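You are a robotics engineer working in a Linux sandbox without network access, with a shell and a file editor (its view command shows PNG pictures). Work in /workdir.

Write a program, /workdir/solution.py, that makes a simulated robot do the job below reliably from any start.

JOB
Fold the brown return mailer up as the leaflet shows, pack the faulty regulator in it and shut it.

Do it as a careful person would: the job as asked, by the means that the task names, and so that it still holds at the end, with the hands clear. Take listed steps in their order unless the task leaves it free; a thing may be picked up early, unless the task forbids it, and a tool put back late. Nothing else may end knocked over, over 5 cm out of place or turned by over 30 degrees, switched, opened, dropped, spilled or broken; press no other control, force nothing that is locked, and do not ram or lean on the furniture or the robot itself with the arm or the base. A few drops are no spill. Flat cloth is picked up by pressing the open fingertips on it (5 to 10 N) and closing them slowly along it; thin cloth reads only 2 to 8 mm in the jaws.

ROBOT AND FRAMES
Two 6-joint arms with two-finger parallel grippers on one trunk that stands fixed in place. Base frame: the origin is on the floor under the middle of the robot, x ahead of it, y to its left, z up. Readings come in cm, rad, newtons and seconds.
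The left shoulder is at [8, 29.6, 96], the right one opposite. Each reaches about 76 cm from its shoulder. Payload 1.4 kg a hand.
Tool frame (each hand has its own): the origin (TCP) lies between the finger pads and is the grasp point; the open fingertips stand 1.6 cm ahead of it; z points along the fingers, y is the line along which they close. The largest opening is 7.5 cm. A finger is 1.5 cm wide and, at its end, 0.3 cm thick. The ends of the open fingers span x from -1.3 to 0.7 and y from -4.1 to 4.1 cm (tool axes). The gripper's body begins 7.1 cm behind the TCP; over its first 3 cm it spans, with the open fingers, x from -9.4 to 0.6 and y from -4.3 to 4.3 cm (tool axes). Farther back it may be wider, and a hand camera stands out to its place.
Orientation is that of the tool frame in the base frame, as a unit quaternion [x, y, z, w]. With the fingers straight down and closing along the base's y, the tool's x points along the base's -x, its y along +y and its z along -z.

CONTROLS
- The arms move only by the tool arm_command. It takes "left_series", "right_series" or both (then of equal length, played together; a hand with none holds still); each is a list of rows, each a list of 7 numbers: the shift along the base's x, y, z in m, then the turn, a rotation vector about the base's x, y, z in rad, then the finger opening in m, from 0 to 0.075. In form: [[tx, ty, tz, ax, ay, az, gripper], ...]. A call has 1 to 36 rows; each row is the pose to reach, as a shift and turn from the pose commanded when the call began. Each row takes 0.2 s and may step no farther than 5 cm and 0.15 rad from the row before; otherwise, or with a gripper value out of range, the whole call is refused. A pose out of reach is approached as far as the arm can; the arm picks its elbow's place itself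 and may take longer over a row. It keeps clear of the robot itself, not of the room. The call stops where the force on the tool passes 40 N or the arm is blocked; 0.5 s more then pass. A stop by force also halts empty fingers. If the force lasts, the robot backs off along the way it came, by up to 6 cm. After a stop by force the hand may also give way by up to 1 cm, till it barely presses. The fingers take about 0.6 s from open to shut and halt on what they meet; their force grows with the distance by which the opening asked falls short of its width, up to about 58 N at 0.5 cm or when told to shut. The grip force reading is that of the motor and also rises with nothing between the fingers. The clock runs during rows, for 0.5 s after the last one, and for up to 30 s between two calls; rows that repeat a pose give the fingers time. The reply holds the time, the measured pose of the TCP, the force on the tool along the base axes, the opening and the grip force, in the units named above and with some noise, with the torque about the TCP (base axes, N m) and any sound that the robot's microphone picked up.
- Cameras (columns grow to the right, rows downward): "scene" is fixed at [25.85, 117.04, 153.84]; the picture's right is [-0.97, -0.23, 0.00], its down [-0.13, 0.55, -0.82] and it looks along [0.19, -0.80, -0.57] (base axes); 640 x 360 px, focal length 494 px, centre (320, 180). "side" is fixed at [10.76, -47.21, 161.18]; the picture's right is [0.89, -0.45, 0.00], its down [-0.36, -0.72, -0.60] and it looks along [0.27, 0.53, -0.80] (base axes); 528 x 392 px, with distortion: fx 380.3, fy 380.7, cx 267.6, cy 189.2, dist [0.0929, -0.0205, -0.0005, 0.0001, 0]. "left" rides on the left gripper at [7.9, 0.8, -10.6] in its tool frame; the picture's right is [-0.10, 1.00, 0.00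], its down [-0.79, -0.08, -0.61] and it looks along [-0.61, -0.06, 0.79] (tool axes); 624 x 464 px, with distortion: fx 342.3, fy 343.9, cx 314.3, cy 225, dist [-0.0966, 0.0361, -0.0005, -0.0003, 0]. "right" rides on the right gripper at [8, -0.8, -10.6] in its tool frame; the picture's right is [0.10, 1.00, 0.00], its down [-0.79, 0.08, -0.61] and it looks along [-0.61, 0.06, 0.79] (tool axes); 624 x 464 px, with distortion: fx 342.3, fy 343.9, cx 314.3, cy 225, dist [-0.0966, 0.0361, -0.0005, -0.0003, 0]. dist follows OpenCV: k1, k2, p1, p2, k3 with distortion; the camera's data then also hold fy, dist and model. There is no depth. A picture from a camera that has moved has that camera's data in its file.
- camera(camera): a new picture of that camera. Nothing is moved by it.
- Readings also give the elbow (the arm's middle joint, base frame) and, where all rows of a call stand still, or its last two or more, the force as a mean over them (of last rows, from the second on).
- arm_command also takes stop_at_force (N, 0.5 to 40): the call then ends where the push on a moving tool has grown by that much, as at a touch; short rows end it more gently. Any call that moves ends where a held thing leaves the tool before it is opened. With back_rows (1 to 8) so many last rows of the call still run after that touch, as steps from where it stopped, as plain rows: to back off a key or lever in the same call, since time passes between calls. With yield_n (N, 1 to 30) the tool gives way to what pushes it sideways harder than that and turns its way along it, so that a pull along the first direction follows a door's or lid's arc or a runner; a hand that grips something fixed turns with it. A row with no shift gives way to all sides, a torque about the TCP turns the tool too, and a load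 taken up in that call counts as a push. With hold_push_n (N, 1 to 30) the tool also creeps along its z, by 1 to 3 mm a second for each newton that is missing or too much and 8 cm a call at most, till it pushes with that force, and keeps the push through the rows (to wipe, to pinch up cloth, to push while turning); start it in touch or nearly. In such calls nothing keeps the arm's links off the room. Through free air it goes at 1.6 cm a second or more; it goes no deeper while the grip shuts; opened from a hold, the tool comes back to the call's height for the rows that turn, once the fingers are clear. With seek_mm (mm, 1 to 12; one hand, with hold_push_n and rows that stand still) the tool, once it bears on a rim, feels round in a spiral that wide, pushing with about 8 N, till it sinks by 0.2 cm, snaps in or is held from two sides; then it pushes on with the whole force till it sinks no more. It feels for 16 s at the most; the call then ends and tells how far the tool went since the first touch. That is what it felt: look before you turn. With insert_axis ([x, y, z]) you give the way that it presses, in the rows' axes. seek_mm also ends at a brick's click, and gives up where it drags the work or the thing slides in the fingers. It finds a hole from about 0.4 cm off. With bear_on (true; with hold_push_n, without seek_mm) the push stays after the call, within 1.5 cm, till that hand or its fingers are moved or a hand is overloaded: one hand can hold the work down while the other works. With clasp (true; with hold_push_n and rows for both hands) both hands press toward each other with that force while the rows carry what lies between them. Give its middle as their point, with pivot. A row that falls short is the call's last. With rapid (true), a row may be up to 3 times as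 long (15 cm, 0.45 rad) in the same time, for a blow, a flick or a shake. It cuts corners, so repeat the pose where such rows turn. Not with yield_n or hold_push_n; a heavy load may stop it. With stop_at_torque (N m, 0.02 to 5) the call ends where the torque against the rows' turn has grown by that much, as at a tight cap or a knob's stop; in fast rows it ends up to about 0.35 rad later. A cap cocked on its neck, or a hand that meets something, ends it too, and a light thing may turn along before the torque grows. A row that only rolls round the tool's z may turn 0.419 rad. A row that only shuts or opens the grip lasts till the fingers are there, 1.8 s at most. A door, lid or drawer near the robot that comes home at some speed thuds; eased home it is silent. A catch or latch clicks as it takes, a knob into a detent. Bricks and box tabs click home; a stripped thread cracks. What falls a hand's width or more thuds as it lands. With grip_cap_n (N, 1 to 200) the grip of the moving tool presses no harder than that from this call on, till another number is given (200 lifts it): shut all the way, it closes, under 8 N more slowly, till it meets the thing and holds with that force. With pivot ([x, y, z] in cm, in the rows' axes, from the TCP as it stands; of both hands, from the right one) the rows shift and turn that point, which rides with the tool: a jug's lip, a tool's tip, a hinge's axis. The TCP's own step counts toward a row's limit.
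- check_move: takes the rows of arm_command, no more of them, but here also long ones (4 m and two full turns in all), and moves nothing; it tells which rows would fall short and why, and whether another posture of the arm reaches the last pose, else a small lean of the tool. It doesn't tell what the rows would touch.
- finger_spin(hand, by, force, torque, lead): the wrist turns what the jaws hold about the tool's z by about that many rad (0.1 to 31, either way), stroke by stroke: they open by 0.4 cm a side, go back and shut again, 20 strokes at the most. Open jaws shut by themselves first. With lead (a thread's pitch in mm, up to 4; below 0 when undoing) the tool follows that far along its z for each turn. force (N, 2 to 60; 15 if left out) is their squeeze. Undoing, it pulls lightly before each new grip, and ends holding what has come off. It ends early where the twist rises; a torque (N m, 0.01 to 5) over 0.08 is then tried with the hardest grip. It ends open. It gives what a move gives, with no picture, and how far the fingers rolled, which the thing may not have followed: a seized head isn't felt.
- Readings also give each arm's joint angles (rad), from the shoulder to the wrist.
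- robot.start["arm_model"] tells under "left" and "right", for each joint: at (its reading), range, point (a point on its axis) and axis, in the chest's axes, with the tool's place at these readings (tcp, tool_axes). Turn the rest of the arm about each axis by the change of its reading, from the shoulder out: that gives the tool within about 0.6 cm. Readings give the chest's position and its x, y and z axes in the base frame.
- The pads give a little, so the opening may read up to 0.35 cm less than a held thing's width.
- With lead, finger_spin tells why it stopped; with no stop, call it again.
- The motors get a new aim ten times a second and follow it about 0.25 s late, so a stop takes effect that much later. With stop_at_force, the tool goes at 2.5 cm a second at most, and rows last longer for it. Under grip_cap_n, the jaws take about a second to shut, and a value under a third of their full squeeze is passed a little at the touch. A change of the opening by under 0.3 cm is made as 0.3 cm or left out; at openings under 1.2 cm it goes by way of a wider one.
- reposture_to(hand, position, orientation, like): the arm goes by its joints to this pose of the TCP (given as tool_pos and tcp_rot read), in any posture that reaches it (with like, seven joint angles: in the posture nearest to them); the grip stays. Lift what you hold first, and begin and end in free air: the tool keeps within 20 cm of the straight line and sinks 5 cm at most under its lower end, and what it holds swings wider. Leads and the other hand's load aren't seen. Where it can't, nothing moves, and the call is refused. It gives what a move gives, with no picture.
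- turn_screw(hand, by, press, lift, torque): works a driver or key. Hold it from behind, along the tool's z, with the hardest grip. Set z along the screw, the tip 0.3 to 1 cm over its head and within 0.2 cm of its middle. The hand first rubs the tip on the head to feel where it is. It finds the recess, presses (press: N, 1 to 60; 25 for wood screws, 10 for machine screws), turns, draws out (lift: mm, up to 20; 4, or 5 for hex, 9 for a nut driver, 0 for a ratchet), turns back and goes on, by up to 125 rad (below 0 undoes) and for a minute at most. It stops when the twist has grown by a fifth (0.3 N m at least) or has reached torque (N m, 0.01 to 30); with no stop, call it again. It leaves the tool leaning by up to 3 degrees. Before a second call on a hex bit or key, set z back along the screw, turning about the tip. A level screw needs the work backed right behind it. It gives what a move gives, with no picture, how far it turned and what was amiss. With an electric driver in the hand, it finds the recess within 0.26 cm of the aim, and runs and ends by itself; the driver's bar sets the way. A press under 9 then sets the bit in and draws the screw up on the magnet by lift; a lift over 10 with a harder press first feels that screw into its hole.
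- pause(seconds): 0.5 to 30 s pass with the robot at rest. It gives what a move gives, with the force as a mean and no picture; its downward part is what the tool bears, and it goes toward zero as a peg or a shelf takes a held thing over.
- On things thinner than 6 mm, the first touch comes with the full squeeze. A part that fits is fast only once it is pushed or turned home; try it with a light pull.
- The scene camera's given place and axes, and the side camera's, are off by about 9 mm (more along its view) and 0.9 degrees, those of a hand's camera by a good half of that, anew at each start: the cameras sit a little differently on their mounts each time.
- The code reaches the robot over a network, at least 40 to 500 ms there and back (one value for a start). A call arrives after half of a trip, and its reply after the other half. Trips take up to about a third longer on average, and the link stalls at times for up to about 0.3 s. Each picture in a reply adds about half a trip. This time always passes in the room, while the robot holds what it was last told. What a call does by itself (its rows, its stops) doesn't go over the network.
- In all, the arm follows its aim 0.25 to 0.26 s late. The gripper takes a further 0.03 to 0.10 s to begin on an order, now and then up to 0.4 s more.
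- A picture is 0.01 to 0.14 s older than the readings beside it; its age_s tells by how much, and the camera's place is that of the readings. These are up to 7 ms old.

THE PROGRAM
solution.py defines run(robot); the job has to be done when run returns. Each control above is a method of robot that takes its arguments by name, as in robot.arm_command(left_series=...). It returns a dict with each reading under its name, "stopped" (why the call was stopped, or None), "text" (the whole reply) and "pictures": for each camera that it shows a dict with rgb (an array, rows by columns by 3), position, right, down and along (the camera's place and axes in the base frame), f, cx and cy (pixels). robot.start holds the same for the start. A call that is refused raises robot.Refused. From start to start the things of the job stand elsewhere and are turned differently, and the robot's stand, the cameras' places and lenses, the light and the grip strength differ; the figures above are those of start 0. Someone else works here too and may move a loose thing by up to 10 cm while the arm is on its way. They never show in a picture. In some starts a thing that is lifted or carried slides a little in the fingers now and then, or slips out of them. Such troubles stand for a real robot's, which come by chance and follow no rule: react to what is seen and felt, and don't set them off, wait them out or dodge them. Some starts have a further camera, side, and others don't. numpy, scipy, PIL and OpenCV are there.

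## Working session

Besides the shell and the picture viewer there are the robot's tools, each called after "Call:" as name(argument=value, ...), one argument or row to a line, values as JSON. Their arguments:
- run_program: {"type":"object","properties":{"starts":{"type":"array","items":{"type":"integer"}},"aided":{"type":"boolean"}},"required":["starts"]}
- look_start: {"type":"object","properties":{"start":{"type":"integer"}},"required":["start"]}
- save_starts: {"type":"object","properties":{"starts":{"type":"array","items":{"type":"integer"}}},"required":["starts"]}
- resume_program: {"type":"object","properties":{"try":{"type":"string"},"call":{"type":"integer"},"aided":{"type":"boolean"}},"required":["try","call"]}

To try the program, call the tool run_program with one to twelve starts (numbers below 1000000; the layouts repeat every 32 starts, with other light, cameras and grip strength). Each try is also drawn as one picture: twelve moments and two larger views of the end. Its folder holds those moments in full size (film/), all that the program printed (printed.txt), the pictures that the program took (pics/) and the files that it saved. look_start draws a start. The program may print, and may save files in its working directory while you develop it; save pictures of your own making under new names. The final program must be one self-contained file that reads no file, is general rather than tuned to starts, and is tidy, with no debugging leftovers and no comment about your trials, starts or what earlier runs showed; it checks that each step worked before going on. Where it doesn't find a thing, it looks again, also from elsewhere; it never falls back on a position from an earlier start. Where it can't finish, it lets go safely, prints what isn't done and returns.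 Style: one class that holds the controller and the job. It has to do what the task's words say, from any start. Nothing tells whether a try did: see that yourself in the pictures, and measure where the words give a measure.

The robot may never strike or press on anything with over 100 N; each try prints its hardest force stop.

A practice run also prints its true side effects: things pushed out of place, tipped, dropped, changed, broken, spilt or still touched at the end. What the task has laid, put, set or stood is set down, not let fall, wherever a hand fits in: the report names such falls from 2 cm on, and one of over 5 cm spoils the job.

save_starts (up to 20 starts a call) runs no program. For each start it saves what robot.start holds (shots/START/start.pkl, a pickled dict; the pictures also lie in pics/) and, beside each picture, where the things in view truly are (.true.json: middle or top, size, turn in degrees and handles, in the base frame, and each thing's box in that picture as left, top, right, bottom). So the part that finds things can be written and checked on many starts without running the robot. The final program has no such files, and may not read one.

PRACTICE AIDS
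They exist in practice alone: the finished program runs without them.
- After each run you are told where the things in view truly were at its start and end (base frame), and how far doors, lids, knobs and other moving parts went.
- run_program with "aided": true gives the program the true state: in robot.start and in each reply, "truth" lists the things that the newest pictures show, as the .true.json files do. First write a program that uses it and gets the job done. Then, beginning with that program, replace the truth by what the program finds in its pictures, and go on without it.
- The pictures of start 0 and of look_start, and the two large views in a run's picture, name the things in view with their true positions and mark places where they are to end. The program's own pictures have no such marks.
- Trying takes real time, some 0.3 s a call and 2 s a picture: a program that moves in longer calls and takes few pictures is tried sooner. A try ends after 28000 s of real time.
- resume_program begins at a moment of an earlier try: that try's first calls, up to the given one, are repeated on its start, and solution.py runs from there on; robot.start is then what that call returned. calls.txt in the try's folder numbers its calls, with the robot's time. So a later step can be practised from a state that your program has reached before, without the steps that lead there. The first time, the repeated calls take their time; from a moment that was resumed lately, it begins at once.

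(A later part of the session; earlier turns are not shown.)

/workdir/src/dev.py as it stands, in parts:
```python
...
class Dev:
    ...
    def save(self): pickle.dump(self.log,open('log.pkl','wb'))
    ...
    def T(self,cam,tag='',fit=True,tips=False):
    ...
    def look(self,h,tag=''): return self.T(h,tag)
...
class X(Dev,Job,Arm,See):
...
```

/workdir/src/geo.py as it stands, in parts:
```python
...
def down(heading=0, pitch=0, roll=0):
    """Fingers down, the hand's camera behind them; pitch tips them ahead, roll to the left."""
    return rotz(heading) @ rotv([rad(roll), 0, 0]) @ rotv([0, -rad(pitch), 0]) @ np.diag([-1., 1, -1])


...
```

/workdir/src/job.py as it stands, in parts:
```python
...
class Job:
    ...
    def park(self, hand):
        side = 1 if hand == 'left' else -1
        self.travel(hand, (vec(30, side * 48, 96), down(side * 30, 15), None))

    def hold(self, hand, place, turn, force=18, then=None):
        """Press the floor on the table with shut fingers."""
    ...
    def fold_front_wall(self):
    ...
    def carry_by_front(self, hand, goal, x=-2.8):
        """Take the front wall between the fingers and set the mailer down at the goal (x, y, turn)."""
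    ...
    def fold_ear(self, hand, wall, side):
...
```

```bash
cd /workdir; cat src/job.py src/dev.py; echo ------; cat dev/prim.py dev/b.py dev/g1.py dev/f1.py dev/mont.py dev/base.py
```

```text
def vec(*v):
    return np.array(v, float)


class Job:
    # ---- the mailer's frame: x along the floor, y toward the lid, z up from the table

    def angle(self, name):
        return deg(self.x[crease(name)])

    def on_panel(self, name, point, **angles):
        """Where a point of the flat blank lies in the mailer's frame, if these creases stood so."""
        x = self.x.copy()
        x[POSE] = 0, 0, CARD / 2, 0, 0, 0
        for panel, angle in angles.items():
            x[crease(panel)] = rad(angle)
        R, t = panel_frames(x)
        return R[PANEL[name]] @ point + t[PANEL[name]]

    def at(self, hand, place, turn, opening=0.0, point=TIP, push=None):
        """A pose to command, from a place, turn and push in the mailer's frame."""
        frame = rotv(self.x[5] * UP)
        return (*self.aim_for(hand, vec(*self.x[:2], TABLE) + frame @ place, frame @ turn, point,
                              None if push is None else frame @ push), opening)

    def park(self, hand):
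        side = 1 if hand == 'left' else -1
        self.travel(hand, (vec(30, side * 48, 96), down(side * 30, 15), None))

    def hold(self, hand, place, turn, force=18, then=None):
        """Press the floor on the table with shut fingers."""
        place = vec(*place, CARD)
        self.travel(hand, self.at(hand, place - 8 * turn[:, 2], turn))
        self.look(hand)
        touch = self.at(hand, place, turn, push=-4 * UP)
        self.move(hand, self.at(hand, place + UP, turn), step=2)
        self.move(hand, touch, touch, self.at(hand, place, turn, push=-force * UP), step=0.6)
        self.show(hand, 'hold')

    def let_go(self, hand):
        p, R = self.read(hand)
        self.move(hand, (p + 0.3 * UP, R, None), (p + 1.5 * UP, R, None), (p + 1.5 * UP - 7 * R[:, 2], R, None), step=1.5)

    def fold_back_wall(self):
        worker, holder = HANDS
        tuck = self.angle('tuck')
        self.travel(worker, self.at(worker, vec(-3, 30, 5), down(0, 15, -45)))
        self.look(worker)
        self.hold(holder, (-1, -4), down(0, 20, 55))
        edge = self.on_panel('tuck', (-3, 26.6, 0))
        way = [self.at(worker, vec(-3, edge[1] + ahead, height), down(0, 15, -45)) for ahead, height in ((1.2, 1.3), (-0.3, 0.5))]
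        for a in np.arange(6, 153, 5):
            y = 5.645 + np.interp(a, [0, 40, 65, 115], [19.6, 18.3, 18, 4.5])
            panel = 'tuck' if y > 21.92 else 'lid' if y > 10.965 else 'back'
            place = self.on_panel(panel, (-3, y, -0.5), back=a, lid=min(a, np.interp(y, [11, 24], [0, 12])), tuck=tuck)
            push = np.interp(a, [60, 115, 150], [0, 4, 8]) * vec(0, -np.sin(rad(a)), np.cos(rad(a)))
            way.append(self.at(worker, place, down(0, 15, np.interp(a, [50, 70, 110, 146], [-45, -55, -50, -30])), push=push))
        self.move(worker, *way)
        self.T(worker, 'peak', fit=False)
        self.move(worker, *[self.at(worker, self.on_panel('back', (-3, 10.2, -0.5), back=a), down(0, 15, -55)) for a in (125, 105, 85, 65)],
                  self.at(worker, vec(-3, 14, 6), down(0, 15, -55)))
        self.expect(crease('back'), rad(71), rad(5))
        self.let_go(holder)

    def fold_front_wall(self):
        holder, worker = HANDS
        self.travel(worker, self.at(worker, vec(2.5, -15, 6), down(0, 15, 48)))
        self.look(worker)
        self.hold(holder, (-5, 1), down(0, 25, -5))
        rest = self.angle('front')
        way = [self.at(worker, self.on_panel('front', (2.5, -12.3, -0.7), front=rest), down(0, 15, 48))]
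        for a in np.arange(rest, 153, 6):
            push = np.interp(a, [50, 90, 150], [0, 4, 8]) * vec(0, np.sin(rad(a)), np.cos(rad(a)))
            way.append(self.at(worker, self.on_panel('front', (2.5, -9.7, -0.5), front=a),
                               down(0, 15, np.interp(a, [90, 150], [48, 35])), push=push))
        self.move(worker, *way)
        self.T(worker, 'peak', fit=False)
        self.move(worker, *[self.at(worker, self.on_panel('front', (2.5, -9.7, -0.5), front=a), down(0, 15, 48)) for a in (125, 105, 85, 65)],
                  self.at(worker, vec(2.5, -14, 6), down(0, 15, 48)))
        self.expect(crease('front'), rad(73), rad(5))
        self.let_go(holder)

    def carry_by_front(self, hand, goal, x=-2.8):
        """Take the front wall between the fingers and set the mailer down at the goal (x, y, turn)."""
        def pose(reach, opening):
            return self.at(hand, self.on_panel('front', (x, -5.645 - reach, 0)), down(0, 15, 90 - self.angle('front')), opening)
        self.travel(hand, pose(9, 4))
        self.look(hand)
        self.move(hand, pose(6, 4), pose(2.5, 4), *[pose(2.5, 0)] * 3, step=1.5)
        begin, way = self.x[[0, 1, 5]], []
        for share in np.linspace(0, 1, 14):
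            self.x[[0, 1, 5]] = begin + share * (vec(goal[0], goal[1], rad(goal[2])) - begin)
            p, R, opening = pose(2.5, 0)
            way.append((p + UP, R, opening))
        self.move(hand, *way, pose(2.5, 0), *[pose(2.5, 4)] * 3, pose(9, 4), step=2, turn=0.08)
        self.expect([0, 1, 5], None, [1, 1, 0.05])

    def fold_ear(self, hand, wall, side):
        s, t = (-1 if side == 'L' else 1), (-1 if wall == 'front' else 1)
        name = wall + 'ear' + side
        def pose(a, reach=4.2, behind=0.0, force=0.0):
            normal = self.on_panel(name, (0, 0, 1), **{name: a}) - self.on_panel(name, (0, 0, 0), **{name: a})
            turn = down(90 + s * 90, np.interp(a, [0, 60, 150], [42, 35, 20]), -s * (15 if wall == 'front' else 20))
            blade = np.array([(-1.5, -0.45, 0.3), (-1.5, 0.45, 0.3), (0.6, -0.45, 0.3), (0.6, 0.45, 0.3), (0.6, 0, 1.6), (-0.8, 0, 1.6)])
            offset = ((blade - TIP) @ turn.T @ normal).max() + CARD / 2 + behind
            return self.at(hand, self.on_panel(name, (s * (9 + reach), t * 8.2, -offset), **{name: a}), turn, push=force * normal)
        rest = self.angle(name)
        p, R, _ = pose(rest, 4.2, 1.2)
        self.travel(hand, (p - 5 * R[:, 2], R, 0))
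        self.look(hand)
        self.move(hand, pose(rest, 4.2, 1.2), *[pose(a, np.interp(a, [0, 60], [4.2, 3.5]), 0, 2 * min(a / 30, 1)) for a in np.arange(rest, 160, 9)])
        self.T(hand, 'peak', fit=False)
        self.move(hand, *[pose(a, 3.5) for a in (140, 120, 100, 85)])
        p, R = self.aim[hand]
        self.move(hand, (p + 4 * UP - 3 * R[:, 2], R, None))
        self.look(hand, 'set')
import pickle
np.set_printoptions(precision=2, suppress=True, linewidth=170)
TRUE={'front wall':'front','back wall':'back','lid':'lid','tuck flap':'tuck'}
for _w,_s in (('left','L'),('right','R')):
    TRUE.update({_w+' outer wall':'outer'+_s,_w+' wall top':'top'+_s,_w+' inner wall':'inner'+_s,_w+' lid wing':'wing'+_s,_w+' front ear':'frontear'+_s,_w+' back ear':'backear'+_s})
def true_state(truth):
    ang={TRUE[t['name'][20:]]:t['now'] for t in truth or [] if 'now' in t and t['name'][20:] in TRUE}
    m=[t for t in truth or [] if t['name']=='brown return mailer']; pose=None
    if m:
        pose=np.r_[m[0]['centre'],m[0]['yaw'],m[0]['tilt']]
        if m[0]['tilt']==0:
            ys=[]
            for t in truth:
                k=TRUE.get(t['name'][20:])
                if k in('outerL','outerR','front','back') or (k in('topL','topR','innerL','innerR','lid','tuck')):
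                    a=AXIS[PANEL[k]]; ys.append(wrap(deg(np.arctan2(t['axis'][1],t['axis'][0])-np.arctan2(a[1],a[0]))-pose[3]))
            if ys: pose[3]+=np.clip(np.median(ys),-.5,.5)
    return pose,ang
class Dev:
    n=0; truth=None; use_truth=False
    def start_dev(self):
        self.log=[]
        if 'RESUME' in globals():
            self.__dict__.update(pickle.loads(RESUME))
    def note(self,kind,**kw):
        self.n+=1; r=self.reply
        extra=[l for l in r['text'].split('\n') if not l.startswith(('left_','right_','clock','chest')) and 'joints allow' not in l and 'stops so far' not in l] if kind=='move' else []
        if extra or (kind=='move' and r['stopped']): print('  #%d'%self.n,r['stopped'],extra)
        st={k:v for k,v in self.__dict__.items() if k not in('log','robot','reply','arm')}
        self.log.append(dict(kind=kind,n=self.n,state=pickle.dumps(st),r={k:v for k,v in r.items() if k not in('pictures','arm_model')},**kw))
    def restate(self):
        self.log[-1]['state']=pickle.dumps({k:v for k,v in self.__dict__.items() if k not in('log','robot','reply','arm')})
    def save(self): pickle.dump(self.log,open('log.pkl','wb'))
    def pic(self,cam,tag=''):
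        r=self.robot.camera(camera=cam); self.truth=r.get('truth')
        if 'left_tool_pos' in r: self.reply=r
        self.note('pic',tag=tag,cam=cam,pic=r['pictures'][cam],truth=self.truth)
        return r['pictures'][cam]
    def take_truth(self):
        pose,ang=true_state(self.truth)
        if pose is not None:
            self.expect([0,1,2,5],[pose[0],pose[1],max(pose[2],74.135),rad(pose[3])],[.04,.04,.04,rad(.25)])
            self.expect([3,4],0,rad(.1+pose[4]))
        for k,v in ang.items(): self.expect(crease(k),rad(v),rad(.2))
    def T(self,cam,tag='',fit=True,tips=False):
        "picture, truth into the estimate, calibrate"
        pic=self.pic(cam,tag); self.take_truth(); s=''
        if cam in HANDS and fit:
            self.moved_on(cam)
            if tips: s+='tips %s '%self.seat_camera(cam,pic)
            p0=self.tool(cam)[0]
            self.x,I,n=self.fit(cam,pic,colour_maps(pic['rgb']),self.x,(40,30,24,16,10,6,4,3,3)); self.P=np.linalg.inv(I)
            s+='n %d moved %s'%(n,self.tool(cam)[0]-p0)
        self.restate(); pose,ang=true_state(self.truth)
        print('#%d'%self.n,tag,cam,pose,' '.join('%s %.0f'%(k,ang[k]) for k in PANEL if abs(ang.get(k,0))>1.9),s)
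        return ang
    def B(self,x,y,z=0): return np.r_[self.x[:2],TABLE]+rotv([0,0,self.x[5]])@[x,y,z]
    def Bv(self,*v): return rotv([0,0,self.x[5]])@np.array(v,float)
    def inB(self,p): return rotv([0,0,-self.x[5]])@(p-np.r_[self.x[:2],TABLE])
    def D(self,heading=0,pitch=0,roll=0): return down(deg(self.x[5])+heading,pitch,roll)
    def W(self,h,p,R,g=None,pt=TIP,F=None):
        return (*self.aim_for(h,self.B(*p),R,np.array(pt,float),None if F is None else self.Bv(*F)),g)
    def mv(self,h,*way,**kw): return self.go({h:list(way)},**kw)
    def look(self,h,tag=''): return self.T(h,tag)
    def show(self,h,tag='',pt=TIP):
        p,R=self.tool(h); print('#%d'%self.n,tag,h,'tip',self.inB(p+R@np.array(pt,float)),'F',rotv([0,0,-self.x[5]])@self.force(h),'w',self.reply[h+'_width'])
class X(Dev,Job,Arm,See):
    def __init__(self,robot):
        self.start_arms(robot); self.start_estimate(); self.start_dev()
------
def vec(*v): return np.array(v,float)
def hold(c,h,p,R,F=24,side=(0,0),g=0):
    p=vec(*p,.27)
    c.mv(h,c.W(h,p+[0,0,9],R,g),c.W(h,p+[0,0,1.2],R,g))
    c.mv(h,c.W(h,p,R,g,F=(0,0,-4)),c.W(h,p,R,g,F=(0,0,-4)),c.W(h,p,R,g,F=(*side,-F)),step=.5); c.show(h,'hold')
def leave(c,h,up=8):
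    p,R=c.read(h); c.mv(h,(p+[0,0,.5],R,None),(p+[0,0,up],R,None),step=1.5)
def lift(c,h,hinge,d,L,head,lean,pitch,N,T,upto,da=5,look=True,shrink=0):
    "friction lift; hinge: point on the crease, d: outward"
    hinge=vec(*hinge,0); d=vec(*d,0); left=vec(-np.sin(rad(head)),np.cos(rad(head)),0); s=np.sign(left@d)
    R=c.D(head,pitch,-s*lean); pt=(0.5,s*3.75,1.6); e=hinge+L*d
    c.mv(h,c.W(h,e+1.0*d+[0,0,6],R,7.5,pt),c.W(h,e+1.0*d+[0,0,1.2],R,7.5,pt))
    if look: c.T(h)
    c.mv(h,c.W(h,e+.7*d+[0,0,.1],R,7.5,pt,(0,0,-2)),c.W(h,e,R,7.5,pt,-N*d+[0,0,-3]),step=.6); c.show(h,'edge',pt)
    way=[]
    for a in np.arange(da,upto+.1,da):
        r=d*np.cos(rad(a))+UP*np.sin(rad(a)); t=UP*np.cos(rad(a))-d*np.sin(rad(a))
        way.append(c.W(h,hinge+(L-shrink*a/upto)*r,R,7.5,pt,-N*r+T*min(1,a/14)*t))
    c.mv(h,*way); c.T(h,'top',fit=False); c.show(h,'top',pt)
    c.mv(h,c.W(h,hinge+L*r+1.5*d-.3*UP,R,7.5,pt),c.W(h,hinge+(L+2)*d+L*r[2]*.7*UP,R,7.5,pt),step=1); return c.T(h,'set')
def sweep(c,h,hinge,d,r,a0,a1,ori,M,g=0,da=8,off=.4,step=3):
    hinge=vec(*hinge,.135); d=vec(*d,0); way=[]
    for a in np.linspace(a0,a1,int(abs(a1-a0)/da)+2):
        e=d*np.cos(rad(a))+UP*np.sin(rad(a)); t=UP*np.cos(rad(a))-d*np.sin(rad(a)); rr=r(a) if callable(r) else r
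        way.append(c.W(h,hinge+rr*e-off*t,ori(a),g,F=M*100/rr*t))
    c.mv(h,*way,step=step)
def peel(c,h,hinge,d,L,head,pitch,cap,F,X,upto,inset=1.0,look=True):
    hinge=vec(*hinge,0); d=vec(*d,0); left=vec(-np.sin(rad(head)),np.cos(rad(head)),0); s=np.sign(left@d)
    g=L+inset; at=hinge-inset*d+[0,0,.27]; ori=lambda a:c.D(head,pitch,s*a); pt=lambda g:(0.5,-s*(g/2+.1),1.6)
    g0=min(7.5,g+.9)
    c.mv(h,c.W(h,at+[0,0,7],ori(-3),g0,pt(g0)),c.W(h,at+[0,0,1.5],ori(-3),g0,pt(g0)),grip_cap_n=cap)
    if look: c.T(h)
    c.mv(h,c.W(h,at,ori(-3.5),g0,pt(g0),(0,0,-5)),c.W(h,at,ori(-3.5),g0,pt(g0),(0,0,-5)),c.W(h,at,ori(-3.5),g0,pt(g),(0,0,-F)),step=.5); c.show(h,'down',pt(g0))
    c.mv(h,*[c.W(h,at,ori(-3.5),L-.4,pt(g),(0,0,-F))]*6); c.show(h,'squeeze',pt(g)); print('grip',c.reply[h+'_grip_force'])
    way=[c.W(h,at,ori(a),L-.4,pt(g),-X*d+[0,0,-F]) for a in np.r_[0,2,4,np.arange(8,upto+.1,(upto-8)/7)]]
    c.mv(h,*way); c.T(h,'top',fit=False); c.show(h,'top',pt(g))
    c.mv(h,c.W(h,at,ori(upto),7.5,pt(7.5),(0,0,-5)),c.W(h,at+[0,0,1],ori(upto),7.5,pt(7.5)),c.W(h,at+[0,0,7],ori(upto/2),7.5,pt(7.5)),step=1.5,grip_cap_n=200); return c.T(h,'set')

def pinch_turn(c,h,hinge,d,L,head,pitch,a0,a1,M,r=3.2):
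    hinge=vec(*hinge,.135); d=vec(*d,0); left=vec(-np.sin(rad(head)),np.cos(rad(head)),0); s=np.sign(left@d)
    e=lambda a:d*np.cos(rad(a))+UP*np.sin(rad(a)); t=lambda a:e(a+90); ori=lambda a:c.D(head,pitch,-s*(90-a))
    b=max(a0,42); out=lambda g:(0.5,s*g/2,1.6); edge=hinge+L*e(a0)-.5*t(b)
    deep=min(L-r,(edge[2]-.35)/np.sin(rad(b)))
    c.mv(h,c.W(h,edge+5*e(b)+[0,0,2],ori(b),4,out(4)),c.W(h,edge+1.5*e(b),ori(b),4,out(4))); c.T(h)
    c.mv(h,c.W(h,edge+.5*e(b),ori(b),4,out(4)),c.W(h,edge-deep*e(b),ori(b),4,out(4)),step=1); c.T(h,'in',fit=False)
    r=L-deep; P=lambda a,k=1:c.W(h,hinge+r*e(a),ori(a),0,(0.5,0,1.6),(0,0,-3*k))
    c.mv(h,P(b,0),P(b,0),step=.4); c.T(h,'shut',fit=False)
    for lo,hi in ((b,95),(95,a1)):
        c.mv(h,*[P(a) for a in np.linspace(lo,hi,9)]); c.T(h,'turn',fit=False); c.show(h); print(c.reply[h+'_moment'])
    c.mv(h,*[P(a,0) for a in np.linspace(a1,88,9)]); c.T(h,'back',fit=False)
    p,R,_=P(88,0); c.mv(h,(p,R,5),(p,R,5),(p,R,5),(p+[0,0,7],R,5)); return c.T(h,'set')
def PL(c,panel,p,**ang):
    "blank-frame place of a panel point for given crease angles"
    x=c.x.copy(); x[:6]=0; x[2]=.135
    for k,v in ang.items(): x[crease(k)]=rad(v)
    R,t=panel_frames(x); return R[PANEL[panel]]@vec(*p)+t[PANEL[panel]]
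def rel(c,h,d,R=None,g=None):
    p,R0=c.aim[h]; return (p+c.Bv(*d),R,g)
def pinch_move(c,h,goal,a,x=-2.5,pitch=15):
    P=lambda r,g:c.W(h,PL(c,'front',(x,-5.645-r,0),front=a),c.D(0,pitch,90-a),g)
    c.mv(h,P(13,4),P(7,4)); c.T(h); c.mv(h,P(2.5,4),P(2.5,0),P(2.5,0),P(2.5,0),step=1.5)
    x0=c.x.copy(); way=[]
    for s in np.r_[0,np.linspace(0,1,14),1]:
        c.x[[0,1,5]]=x0[[0,1,5]]+s*(vec(goal[0],goal[1],rad(goal[2]))-x0[[0,1,5]])
        p,R,g=P(2.5,0); way.append((p+[0,0,1 if 0<len(way)<15 else 0],R,g))
    c.mv(h,*way,step=2,turn=.08); c.mv(h,P(2.5,4),P(2.5,4),P(2.5,4),P(13,4)); c.T(h)
"""b.py exp.py [RUN CALL]: build solution.py from src + experiment, optionally with the state of an earlier try"""
import sys,pickle,glob
d=pickle.load(open('/workdir/shots/0/start.pkl','rb'))
src='MODEL=%r\n'%d['arm_model']
if len(sys.argv)>2:
    r=sorted(glob.glob('/workdir/runs/%s*'%sys.argv[2]))[-1]
    e=[e for e in pickle.load(open(r+'/log.pkl','rb')) if e['n']==int(sys.argv[3])][0]
    src+='RESUME=%r\n'%e['state']; print(r,e['kind'],e['r']['clock'])
src+=''.join(open('/workdir/src/'+f).read()+'\n' for f in ['geo.py','arm.py','see.py','job.py','dev.py'])+open('/workdir/dev/'+sys.argv[1]).read()
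compile(src,'s','exec'); open('/workdir/solution.py','w').write(src)
def run(robot):
    c=X(robot)
    try:
        c.fold_back_wall(); c.fold_front_wall(); c.park('right'); c.carry_by_front('left',(42,17,-90)); c.look('left'); c.T('scene')
    finally: c.save()
def calib(c):
    c.T('scene')
    for h,views in (('left',[((40,18,90),0,0,0),((42,26,84),30,20,0),((40,12,84),-50,20,10),((44,20,82),-10,10,-25)]),('right',[((42,0,88),40,20,0),((38,4,84),0,10,20),((42,6,84),80,25,0)])):
        for i,(p,a,b,r) in enumerate(views):
            c.mv(h,(np.array(p,float),down(a,b,r),7.5)); c.T(h,tips=i<2)
        c.mv(h,(np.array([34,36 if h=='left' else -20,92.]),down(0,10),7.5))
        print(h,deg(c.x[OFFSET[h]]),c.x[MOUNT[h]])
def run(robot):
    c=X(robot)
    try:
        calib(c)
        R=c.D(-20,10,-15)
        c.mv('left',c.W('left',(-3,2,3),R,0),c.W('left',(-3,2,.27),R,0,F=(0,0,-26)),step=1.5); c.show('left')
        for tilt,pitch,N in [(8,15,10),(8,15,13),(4,15,13),(8,5,13)]:
            R=c.D(0,pitch,tilt); pt=(0.5,-3.75,1.6)
            c.mv('right',c.W('right',(-3,-12.3,7),R,7.5,pt),c.W('right',(-3,-12.3,1.5),R,7.5,pt)); c.T('right')
            c.mv('right',c.W('right',(-3,-12.3,0),R,7.5,pt,(0,0,-2)),c.W('right',(-3,-10.95,0),R,7.5,pt,(0,N,-1)),step=.5); c.show('right','',pt)
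            a0=0
            for a1 in (12,24,40,60):
                way=[]
                for a in np.arange(a0+4,a1+.1,4):
                    t=rad(a); n=N*np.interp(a,[0,20,45,60],[1,1,.6,.45])
                    way.append(c.W('right',(-3,-5.645-5.3*np.cos(t),5.3*np.sin(t)-a/60),R,7.5,pt,(0,n,np.interp(a,[0,12,25],[1,2.5,0]))))
                c.mv('right',*way); a0=a1; an=c.T('right',fit=False); c.show('right',a1,pt)
                if an.get('front',0)<2: break
            else: break
    finally: c.save()
import sys,glob,os,pickle
from PIL import Image, ImageDraw
# usage: mont.py run cols width n1 n2 a-b ...   (call numbers of pictures; none = all)
run=sys.argv[1]; cols=int(sys.argv[2]); W=int(sys.argv[3])
d=sorted(glob.glob(f'/workdir/runs/{run}*'))[-1]
L=[e for e in pickle.load(open(d+'/log.pkl','rb')) if e['kind']=='pic']
if len(sys.argv)>4:
    want=[]
    for a in sys.argv[4:]:
        if '-' in a: lo,hi=map(int,a.split('-')); want+=range(lo,hi+1)
        else: want.append(int(a))
    L=[e for e in L if e['n'] in want]
Hh=int(W*464/624)
im=Image.new('RGB',(W*cols,Hh*((len(L)+cols-1)//cols)))
for i,e in enumerate(L):
    a=Image.fromarray(e['pic']['rgb']); k=min(W/a.width,Hh/a.height); a=a.resize((int(a.width*k),int(a.height*k)),Image.LANCZOS)
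    ImageDraw.Draw(a).text((4,4),'%d %s %s'%(e['n'],e['cam'],e['tag']),fill='yellow',stroke_width=1,stroke_fill='black'); im.paste(a,(i%cols*W,i//cols*Hh))
im.save('/workdir/dev/m.png'); print(len(L),im.size)
import pickle,sys,glob
_d=pickle.load(open('/workdir/shots/0/start.pkl','rb')); MODEL=_d['arm_model']
for _f in ['geo.py','arm.py','see.py','job.py','dev.py']: exec(open('/workdir/src/'+_f).read())
class Fake:
    def __init__(s,d): s.start=d
def offline(start=0): return X(Fake(pickle.load(open('/workdir/shots/%d/start.pkl'%start,'rb'))))
def load(run): return pickle.load(open(sorted(glob.glob('/workdir/runs/%s*'%run))[-1]+'/log.pkl','rb'))
```

```bash
cd /workdir; cat src/see.py; cat dev/f8.py dev/f9.py; ls runs
```

```text
PLAY_SIZE = rad(np.array([.15, .15, .15, .4, .5, .5]))
FINGER_CORNER = np.array([[0.7, -3.87, 1.4], [0.7, 3.87, 1.4]])


def colour_maps(rgb):
    """How brown and how bright each pixel is, and where the dark grippers are."""
    smooth = cv2.GaussianBlur(rgb.astype(np.float32), (0, 0), 0.7) + 6
    brown, bright = np.log(smooth[..., 0] / smooth[..., 2]), np.log(smooth.mean(2))
    level = np.percentile(bright, 85)
    grey = np.median(brown[(bright > level - 0.3) & (brown < np.percentile(brown[bright > level - 0.3], 20) + 0.1)])
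    dark = ((bright < level - 0.72) & (brown < grey + 0.22)) | (bright < level - 1.45)
    dark = cv2.morphologyEx(dark.astype(np.uint8), cv2.MORPH_OPEN, np.ones((7, 7), np.uint8))
    return brown - grey, bright - level, cv2.dilate(dark, np.ones((5, 5), np.uint8)).astype(np.float32)


def find_fingertip(rgb, pixel, reach=36, zoom=4):
    """The topmost point of the dark finger near this pixel, if the ground behind it is bright."""
    u, v = np.round(pixel).astype(int)
    patch = rgb[v - reach:v + reach + 10, u - reach:u + reach, 0].astype(np.float32)
    patch = cv2.resize(patch, None, fx=zoom, fy=zoom, interpolation=cv2.INTER_CUBIC)
    ground, finger = np.median(patch[:reach * zoom // 2]), np.percentile(patch[-10 * zoom:], 15)
    if ground < finger * 1.6 + 15:
        return None
    mask = (patch < (ground + finger) / 2).astype(np.uint8)
    mask = cv2.morphologyEx(mask, cv2.MORPH_OPEN, cv2.getStructuringElement(cv2.MORPH_ELLIPSE, (15, 15)))
    count, labels, stats, _ = cv2.connectedComponentsWithStats(mask)
    if count < 2:
        return None
    ys, xs = np.nonzero(labels == 1 + stats[1:, 4].argmax())
    if ys.min() < 2:
        return None
    return np.array([xs[ys < ys.min() + 3 * zoom].mean() + .5, ys.min()]) / zoom - .5 + (u - reach, v - reach)


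class See:
    def start_estimate(self):
        self.x = np.zeros(STATES)
        spread = np.full(STATES, rad(0.1))
        self.x[2], spread[:3] = TABLE + CARD / 2, 0.05
        for hand in HANDS:
            spread[OFFSET[hand]], spread[PLAY[hand]] = rad(np.array([.6, .6, .8, 2, 2, 2])), PLAY_SIZE
            spread[MOUNT[hand]] = [.3, .3, .3, .008, .008, .008]
        self.P = np.diag(spread ** 2)
        self.seen_from = {hand: self.joints(hand) for hand in HANDS}

    def expect(self, index, value, spread):
        """Forget what was known of these states and take a new guess."""
        index = np.atleast_1d(np.arange(STATES)[index])
        self.P[index, :] = self.P[:, index] = 0
        self.P[index, index] = np.square(spread)
        if value is not None:
            self.x[index] = value

    def view(self, hand, pic, x):
        """Turn and place of a hand's camera, and its shift and turn for each state."""
        (R, t), (p0, R0), (p1, R1) = given_view(pic), self.read(hand), self.tool(hand, x)
        mount = x[MOUNT[hand]]
        t = p1 + R1 @ (R0.T @ (t - p0) + mount[:3])
        _, _, axes, points = self.forward(hand, self.joints(hand) + self.misreading(hand, x))
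        J = np.zeros((6, STATES))
        J[:, OFFSET[hand]] = J[:, PLAY[hand]] = np.vstack([np.cross(axes, t - points).T, axes.T])
        J[:, MOUNT[hand]] = np.kron(np.eye(2), R1)
        return (R1 @ rotv(mount[3:]) @ R0.T @ R, t), J

    def edge_model(self, pic, view, frames):
        """The edges that should show: panel, point on the blank, way across in the picture, and what lies either side."""
        count = len(RIM_PANEL)
        panel, face = np.tile(RIM_PANEL, 2), np.repeat([1., -1.], count)
        local, outward = np.tile(RIM_POINT, (2, 1)) + face[:, None] * UP * CARD / 2, np.tile(RIM_NORMAL, (2, 1))
        point, out = carry(frames, panel, local), carry(frames, panel, outward, False)
        normal = frames[0][panel, :, 2] * face[:, None]
        sight = unit(view[1] - point)
        face_shows, cut_shows = (normal * sight).sum(1), (out * sight).sum(1)
        pixel = project(pic, view, point)
        height, width = pic['rgb'].shape[:2]
        depth = (point - view[1]) @ view[0][:, 2]
        cut_width = cut_shows * CARD * pic['f'] / np.maximum(depth, 1)
        keep = ((face_shows > 0.08) & ((cut_width < 0.7) | (cut_width > 1.5))) | ((face_shows <= 0.08) & (cut_width > 0.7))
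        keep &= (depth > 3) & (np.abs(pixel - (width / 2, height / 2)) < (width / 2 - 4, height / 2 - 4)).all(1)
        panel, local, point, out, normal, pixel, face_shows, cut_width = (
            a[keep] for a in (panel, local, point, out, normal, pixel, face_shows, cut_width))
        along = project(pic, view, point + 0.02 * np.cross(normal, out)) - pixel
        across = unit(along[:, ::-1] * (1, -1) + 1e-12)
        inward = np.where(face_shows[:, None] > 0.08, out, normal)
        across *= np.sign(((pixel - project(pic, view, point - 0.02 * inward)) * across).sum(1))[:, None]
        hits = cast(frames, view[1], point - view[1])
        hits[np.arange(len(panel)), panel] = np.inf
        seen = hits.min(1, initial=np.inf) > 0.995
        rim = (face_shows > 0.08) & (cut_width > 1.5)
        on_card = np.zeros(len(panel), bool)
        if len(panel):
            for reach in (1.5, 4):
                on_card |= np.isfinite(cast(frames, view[1], rays_of(pic, view, pixel + reach * across)).min(1))
        # kind 0: face | table, 1: face | cut, 2: cut | table, 3: cut | card, 4: face | card
        kind = np.where(rim, 1, np.where(face_shows > 0.08, 4 * on_card, 2 + on_card))
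        return panel[seen], local[seen], pixel[seen], across[seen], kind[seen]

    def edge_rows(self, pic, view, J_view, frames, x, panel, local, across):
        """The edges' pixels, and how far each state moves them across."""
        point = carry(frames, panel, local)
        pixel = project(pic, view, point)
        slope = np.stack([((project(pic, view, point + e * 1e-3) - pixel) * across).sum(1) for e in np.eye(3)], 1) * 1e3
        J = -np.c_[slope, np.cross(point - view[1], slope)] @ J_view
        J[:, POSE] = np.c_[slope, np.cross(point - x[:3], slope)]
        every = np.arange(1, len(PANELS))
        axes, pivots = carry(frames, every, AXIS[1:], False), carry(frames, every, PIVOT[1:])
        J[:, CREASES] = CHAIN[panel] * (np.cross(axes, point[:, None] - pivots) * slope[:, None]).sum(2)
        return pixel, J

    def edge_strength(self, maps, pixel, across, kind, offsets):
        """How much the picture looks like each edge at these offsets across it (0 to 1), and where it is hidden."""
        def sample(image, shift):
            at = (pixel[:, None] + (offsets + shift)[None, :, None] * across[:, None]).astype(np.float32)
            return cv2.remap(image, at[..., 0], at[..., 1], cv2.INTER_LINEAR, borderMode=cv2.BORDER_REPLICATE)
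        brown, bright, hidden = maps
        fades = sample(brown, -1.5) - sample(brown, 1.5)
        lightens = sample(bright, 1.2) - sample(bright, -1.2)
        bare = np.clip((0.4 - sample(brown, 3.5)) / 0.15, 0, 1)
        card = np.clip((sample(brown, -3) - 0.15) / 0.15, 0, 1)
        strength = np.choose(kind[:, None], [fades / 0.25 * bare * card, -lightens / 0.4 * card,
                                             (lightens / 0.5 + np.maximum(fades, 0) / 0.6) * bare,
                                             lightens / 0.4, np.abs(lightens) / 0.2])
        hidden = np.maximum(sample(hidden, -2), sample(hidden, 2)) > 0.1
        return np.where(hidden, 0, np.tanh(np.maximum(strength, 0))), hidden

    def fit(self, hand, pic, maps, x, rounds=(24, 16, 10, 6, 4, 3, 3)):
        """Pull the estimate, beginning at x, onto the picture's edges."""
        x, prior = x.copy(), np.linalg.inv(self.P)
        information = prior
        for widest in rounds:
            (view, J_view), frames = self.view(hand, pic, x), panel_frames(x)
            panel, local, pixel, across, kind = self.edge_model(pic, view, frames)
            if len(panel) < 5:
                return x, information, 0
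            _, J = self.edge_rows(pic, view, J_view, frames, x, panel, local, across)
            reach = np.clip(3 * np.sqrt(((J @ self.P) * J).sum(1)), 3, widest)
            offsets = np.arange(-widest - .5, widest + .6, 0.5)
            strength, _ = self.edge_strength(maps, pixel, across, kind, offsets)
            a, b, c = strength[:, :-2], strength[:, 1:-1], strength[:, 2:]
            peak = np.where((b >= a) & (b > c) & (b > 0.2) & (np.abs(offsets[1:-1]) <= reach[:, None]), b, 0)
            where = offsets[1:-1] + 0.25 * np.clip((a - c) / np.minimum(a - 2 * b + c, -1e-6), -1, 1)
            change = np.zeros(STATES)
            for share in (0.6, 0.4, 0.3, 0.25):
                width = np.maximum(reach * share, 0.9)
                miss = where - (J @ change)[:, None]
                vote = peak ** 2 * np.exp(-0.5 * (miss / width[:, None]) ** 2)
                total = vote.sum(1) + 1e-9
                weight = total / (total + 0.15) / (1.6 * width) ** 2
                information = prior + J.T @ (J * weight[:, None])
                change = np.linalg.solve(information, J.T @ (weight * (vote * where).sum(1) / total) - prior @ (x - self.x))
            x += change
        return x, information, (total / (total + 0.15)).sum()

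    def seat_camera(self, hand, pic):
        """Refine the camera's seat by where the open fingertips show."""
        def pixels(x):
            p, R = self.tool(hand, x)
            return project(pic, self.view(hand, pic, x)[0], p + FINGER_CORNER @ R.T)
        expected = pixels(self.x)
        found = [find_fingertip(pic['rgb'], pixel) for pixel in expected]
        if any(tip is None for tip in found):
            return False
        H = np.zeros((4, STATES))
        for i in range(STATES)[MOUNT[hand]]:
            H[:, i] = (pixels(self.x + 1e-4 * np.eye(STATES)[i]) - expected).ravel() / 1e-4
        miss, S = (np.array(found) - expected).ravel(), H @ self.P @ H.T + 1.5 ** 2 * np.eye(4)
        if miss @ np.linalg.solve(S, miss) > 20:
            return False
        gain = np.linalg.solve(S, H @ self.P).T
        self.x, self.P = self.x + gain @ miss, self.P - gain @ H @ self.P
        return True

    def moved_on(self, hand):
        """The joints' play is only partly what it was at the last look."""
        q = self.joints(hand)
        kept = np.ones(STATES)
        kept[PLAY[hand]] = 0.85 * np.exp(-np.linalg.norm(q - self.seen_from[hand]) / 0.8)
        self.seen_from[hand] = q
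        self.x, self.P = self.x * kept, self.P * np.outer(kept, kept)
        self.P[PLAY[hand], PLAY[hand]] += np.diag((1 - kept[PLAY[hand]] ** 2) * PLAY_SIZE ** 2)

def run(robot):
    c=X(robot)
    try:
        peel(c,'left',(-15.305,0),(-1,0),5.2,90,10,9,22,0,45)
        peel(c,'left',(-9,-7.8),(-1,0),5.1,90,10,7,18,0,45)
    finally: c.save()
def run(robot):
    c=X(robot)
    try:
        c.mv('right',(vec(30,-45,98),down(-20,0),7.5))
        pinch_turn(c,'left',(-3.5,-5.645),(0,-1),5.3,0,20,20.3,148,.3)
    finally: c.save()
003_start0
004_start21
005_start21
006_start21
007_start21
008_start21
009_start3
010_start3
011_start3
012_start21
013_start3
014_start3
015_start3
016_start21
017_start3
018_start21
019_start3
020_start21
021_start21
022_start21
023_start21
024_start21
025_start21
```

View /workdir/dev/leaf.png

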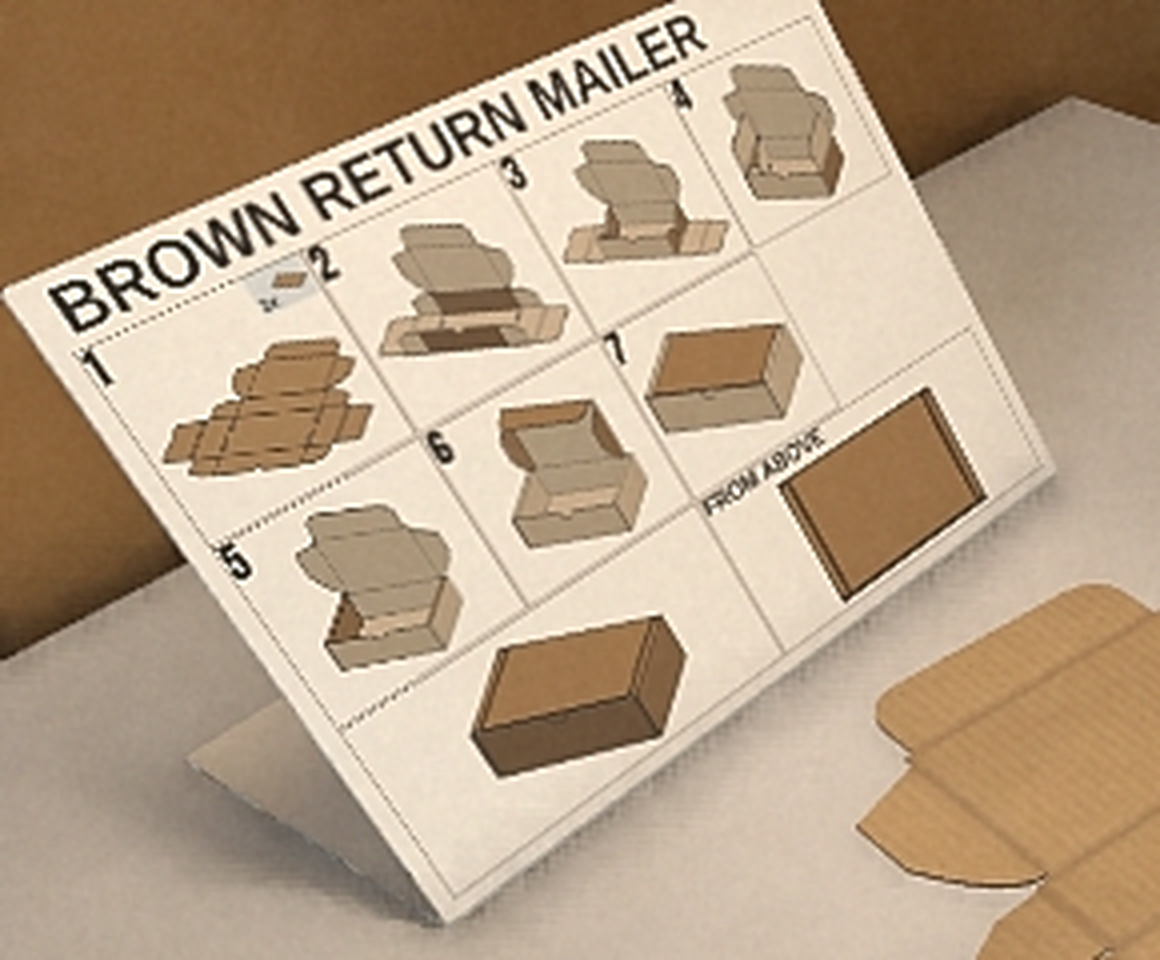

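```bash
cd /workdir; cat > dev/g2.py <<'E'
def run(robot):
    c=X(robot)
    try:
        c.T('scene')
        c.fold_front_wall(); c.park('right'); c.carry_by_front('left',(42,17,-90)); c.look('left'); c.T('scene')
    finally: c.save()
E
python3 dev/b.py g2.py 024 59
```

```text
/workdir/runs/024_start21 pic 107.0
```

Call:
resume_program(
  try="024_start21",
  call=59,
  aided=true,
)

```text
start 21: the program ran to its end; ended at 143 s after 18 calls; force stops 0; side effects: none; picture: runs/026_start21/film.png
truly, at the start (base frame, cm): brown return mailer middle [44.0, 16.5, 74.1], turned -2.0 degrees; faulty regulator middle [47.3, -27.8, 76.0], turned 5.0 degrees; brown return mailer inside top [44.0, 16.9, 74.3], turned -2.0 degrees; brown return mailer left front ear middle [32.3, 8.6, 74.1], turned to -0.0 degrees (shut 90.0, open 0.0); brown return mailer front wall middle [43.8, 8.2, 74.1], turned to 0.0 degrees (shut 90.0, open 0.0); brown return mailer left lid wing middle [34.3, 33.3, 74.1], turned to 0.0 degrees (shut 90.0, open 0.0); regulator tray middle [46.9, -27.8, 74.7], turned 5.0 degrees; brown return mailer left outer wall middle [32.0, 16.8, 74.1], turned to -0.0 degrees (shut 90.0, open 0.0); brown return mailer left wall top middle [29.0, 16.9, 74.1], turned to 0.0 degrees (shut 90.0, open 0.0); brown return mailer tuck flap middle [44.6, 40.7, 74.1], turned to -0.0 degrees (shut 90.0, open 0.0); brown return mailer left inner wall middle [26.1, 17.0, 74.1], turned to 0.0 degrees (shut 90.0, open 0.0); brown return mailer left back ear middle [32.8, 25.0, 74.1], turned to 0.0 degrees (shut 90.0, open 0.0); brown return mailer right front ear middle [55.2, 8.0, 74.1], turned to -0.0 degrees (shut 90.0, open 0.0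); brown return mailer lid middle [44.4, 32.9, 74.1], turned to -0.0 degrees (shut 90.0, open 0.0); brown return mailer back wall middle [44.2, 24.8, 74.1], turned to -0.0 degrees (shut 90.0, open 0.0); brown return mailer right outer wall middle [56.0, 16.2, 74.1], turned to -0.0 degrees (shut 90.0, open 0.0)
truly, at the end (base frame, cm): brown return mailer middle [42.1, 17.4, 74.1], turned -89.0 degrees; faulty regulator middle [47.3, -27.8, 76.0], turned 5.0 degrees; brown return mailer inside top [42.5, 17.4, 74.3], turned -89.0 degrees; brown return mailer front wall middle [35.5, 17.3, 76.6], turned to 68.4 degrees (shut 90.0, open 0.0); brown return mailer left front ear middle [35.3, 28.8, 76.5], turned to -0.4 degrees (shut 90.0, open 0.0); brown return mailer left outer wall middle [41.9, 29.4, 74.2], turned to 0.1 degrees (shut 90.0, open 0.0); brown return mailer right front ear middle [35.7, 5.9, 76.5], turned to -0.4 degrees (shut 90.0, open 0.0); brown return mailer back wall middle [48.8, 17.5, 76.6], turned to 68.0 degrees (shut 90.0, open 0.0); brown return mailer left wall top middle [41.9, 32.4, 74.2], turned to -0.0 degrees (shut 90.0, open 0.0); brown return mailer lid middle [51.8, 17.6, 84.2], turned to 0.9 degrees (shut 90.0, open 0.0); brown return mailer left back ear middle [48.7, 29.0, 76.4], turned to -4.6 degrees (shut 90.0, open 0.0); brown return mailer right outer wall middle [42.3, 5.4, 74.2], turned to 0.3 degrees (shut 90.0, open 0.0); brown return mailer left inner wall middle [41.8, 35.4, 74.2], turned to -0.0 degrees (shut 90.0, open 0.0); brown return mailer left lid wing middle [51.6, 27.7, 84.3], turned to 0.2 degrees (shut 90.0, open 0.0); brown return mailer right wall top middle [42.4, 2.5, 74.2], turned to -0.0 degrees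 (shut 90.0, open 0.0); brown return mailer tuck flap middle [53.6, 17.6, 91.6], turned to 23.3 degrees (shut 90.0, open 0.0)
truly, parts that move: brown return mailer left front ear turns from 90 (shut) to 0 (open) degrees: -0 at the start, -11.3 to -0 on the way, -0.4 at the end; brown return mailer front wall turns from 90 (shut) to 0 (open) degrees: 0 at the start, 0 to 140.7 on the way, 68.4 at the end; brown return mailer left lid wing turns from 90 (shut) to 0 (open) degrees: 0 at the start, 0 to 0.2 on the way, 0.2 at the end; brown return mailer left outer wall turns from 90 (shut) to 0 (open) degrees: -0 at the start, -0 to 0.1 on the way, 0.1 at the end; brown return mailer left wall top turns from 90 (shut) to 0 (open) degrees: 0 at the start, 0 to 0 on the way, -0 at the end; brown return mailer tuck flap turns from 90 (shut) to 0 (open) degrees: -0 at the start, -0 to 23.8 on the way, 23.3 at the end; brown return mailer left inner wall turns from 90 (shut) to 0 (open) degrees: 0 at the start, 0 to 0 on the way, -0 at the end; brown return mailer left back ear turns from 90 (shut) to 0 (open) degrees: 0 at the start, -16.4 to 0.3 on the way, -4.6 at the end
#60  scene [44.2  18.3  74.1  -1.72  0.  ] front 37 back 70 tuck 23 backearL -5 
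#62  right [44.2  18.3  74.1  -1.72  0.  ] front 37 back 70 tuck 23 backearL -5 n 66 moved [-0.05  0.1   0.16]
#64  left [44.2  18.3  74.1  -1.72  0.  ] front 37 back 70 tuck 23 backearL -5 n 144 moved [ 0.1   0.17 -0.06]
#66 hold left tip [-5.81  1.41  0.05] F [-2.98  3.02 27.7 ] w 0.0
#68 peak right [44.3 18.3 74.1 -1.5  0. ] front 141 back 70 frontearL -11 backearL -5 frontearR -11 backearR -5 
#73  left [44.3 18.3 74.1 -1.5  0. ] front 71 back 70 tuck 23 backearL -5 n 106 moved [ 0.12  0.23 -0.03]
#76  left [ 42.1   17.4   74.1  -88.85   0.  ] front 68 back 68 tuck 23 backearL -5 n 112 moved [ 0.06  0.29 -0.07]
#77  scene [ 42.1   17.4   74.1  -88.85   0.  ] front 68 back 68 tuck 23 backearL -5
```

```bash
cd /workdir; python3 dev/mont.py 026 2 640 76 77
```

```text
2 (1280, 475)
```

View /workdir/dev/m.png

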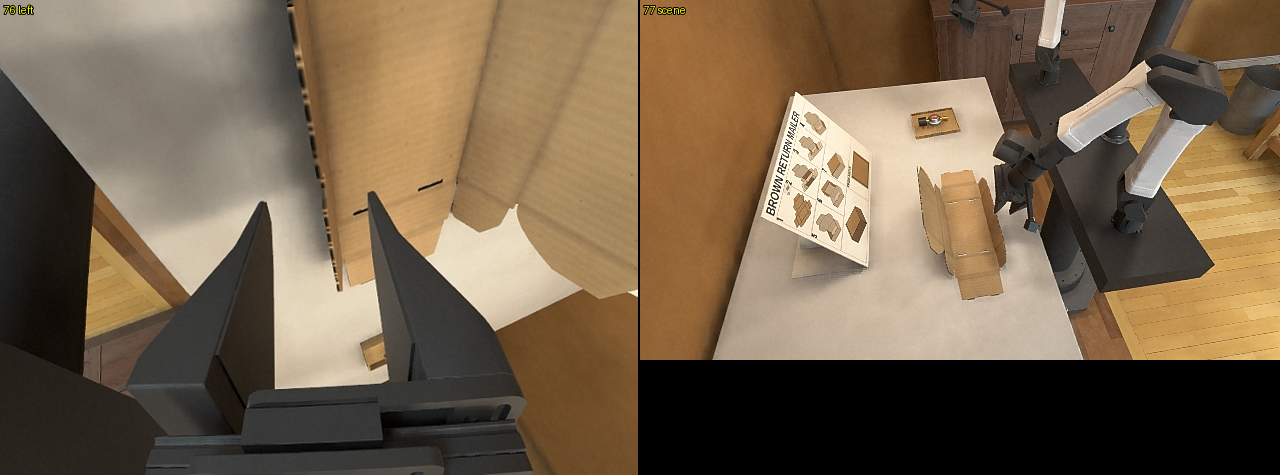

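```bash
cd /workdir
cat > dev/g3.py <<'E'
def run(robot):
    c=X(robot)
    try:
        c.park('left'); c.hold('right',(3,0),down(135,25,0))
        c.fold_ear('left','front','L'); c.fold_ear('left','back','L'); c.T('scene')
    finally: c.save()
E
sed -i 's/np.arange(rest, 160, 9)/np.arange(rest, 140, 9)/; s/for a in (140, 120, 100, 85)\]/for a in (120, 100, 85, 65)]/' src/job.py
python3 dev/b.py g3.py 026 77
```

```text
/workdir/runs/026_start21 pic 143.0
```

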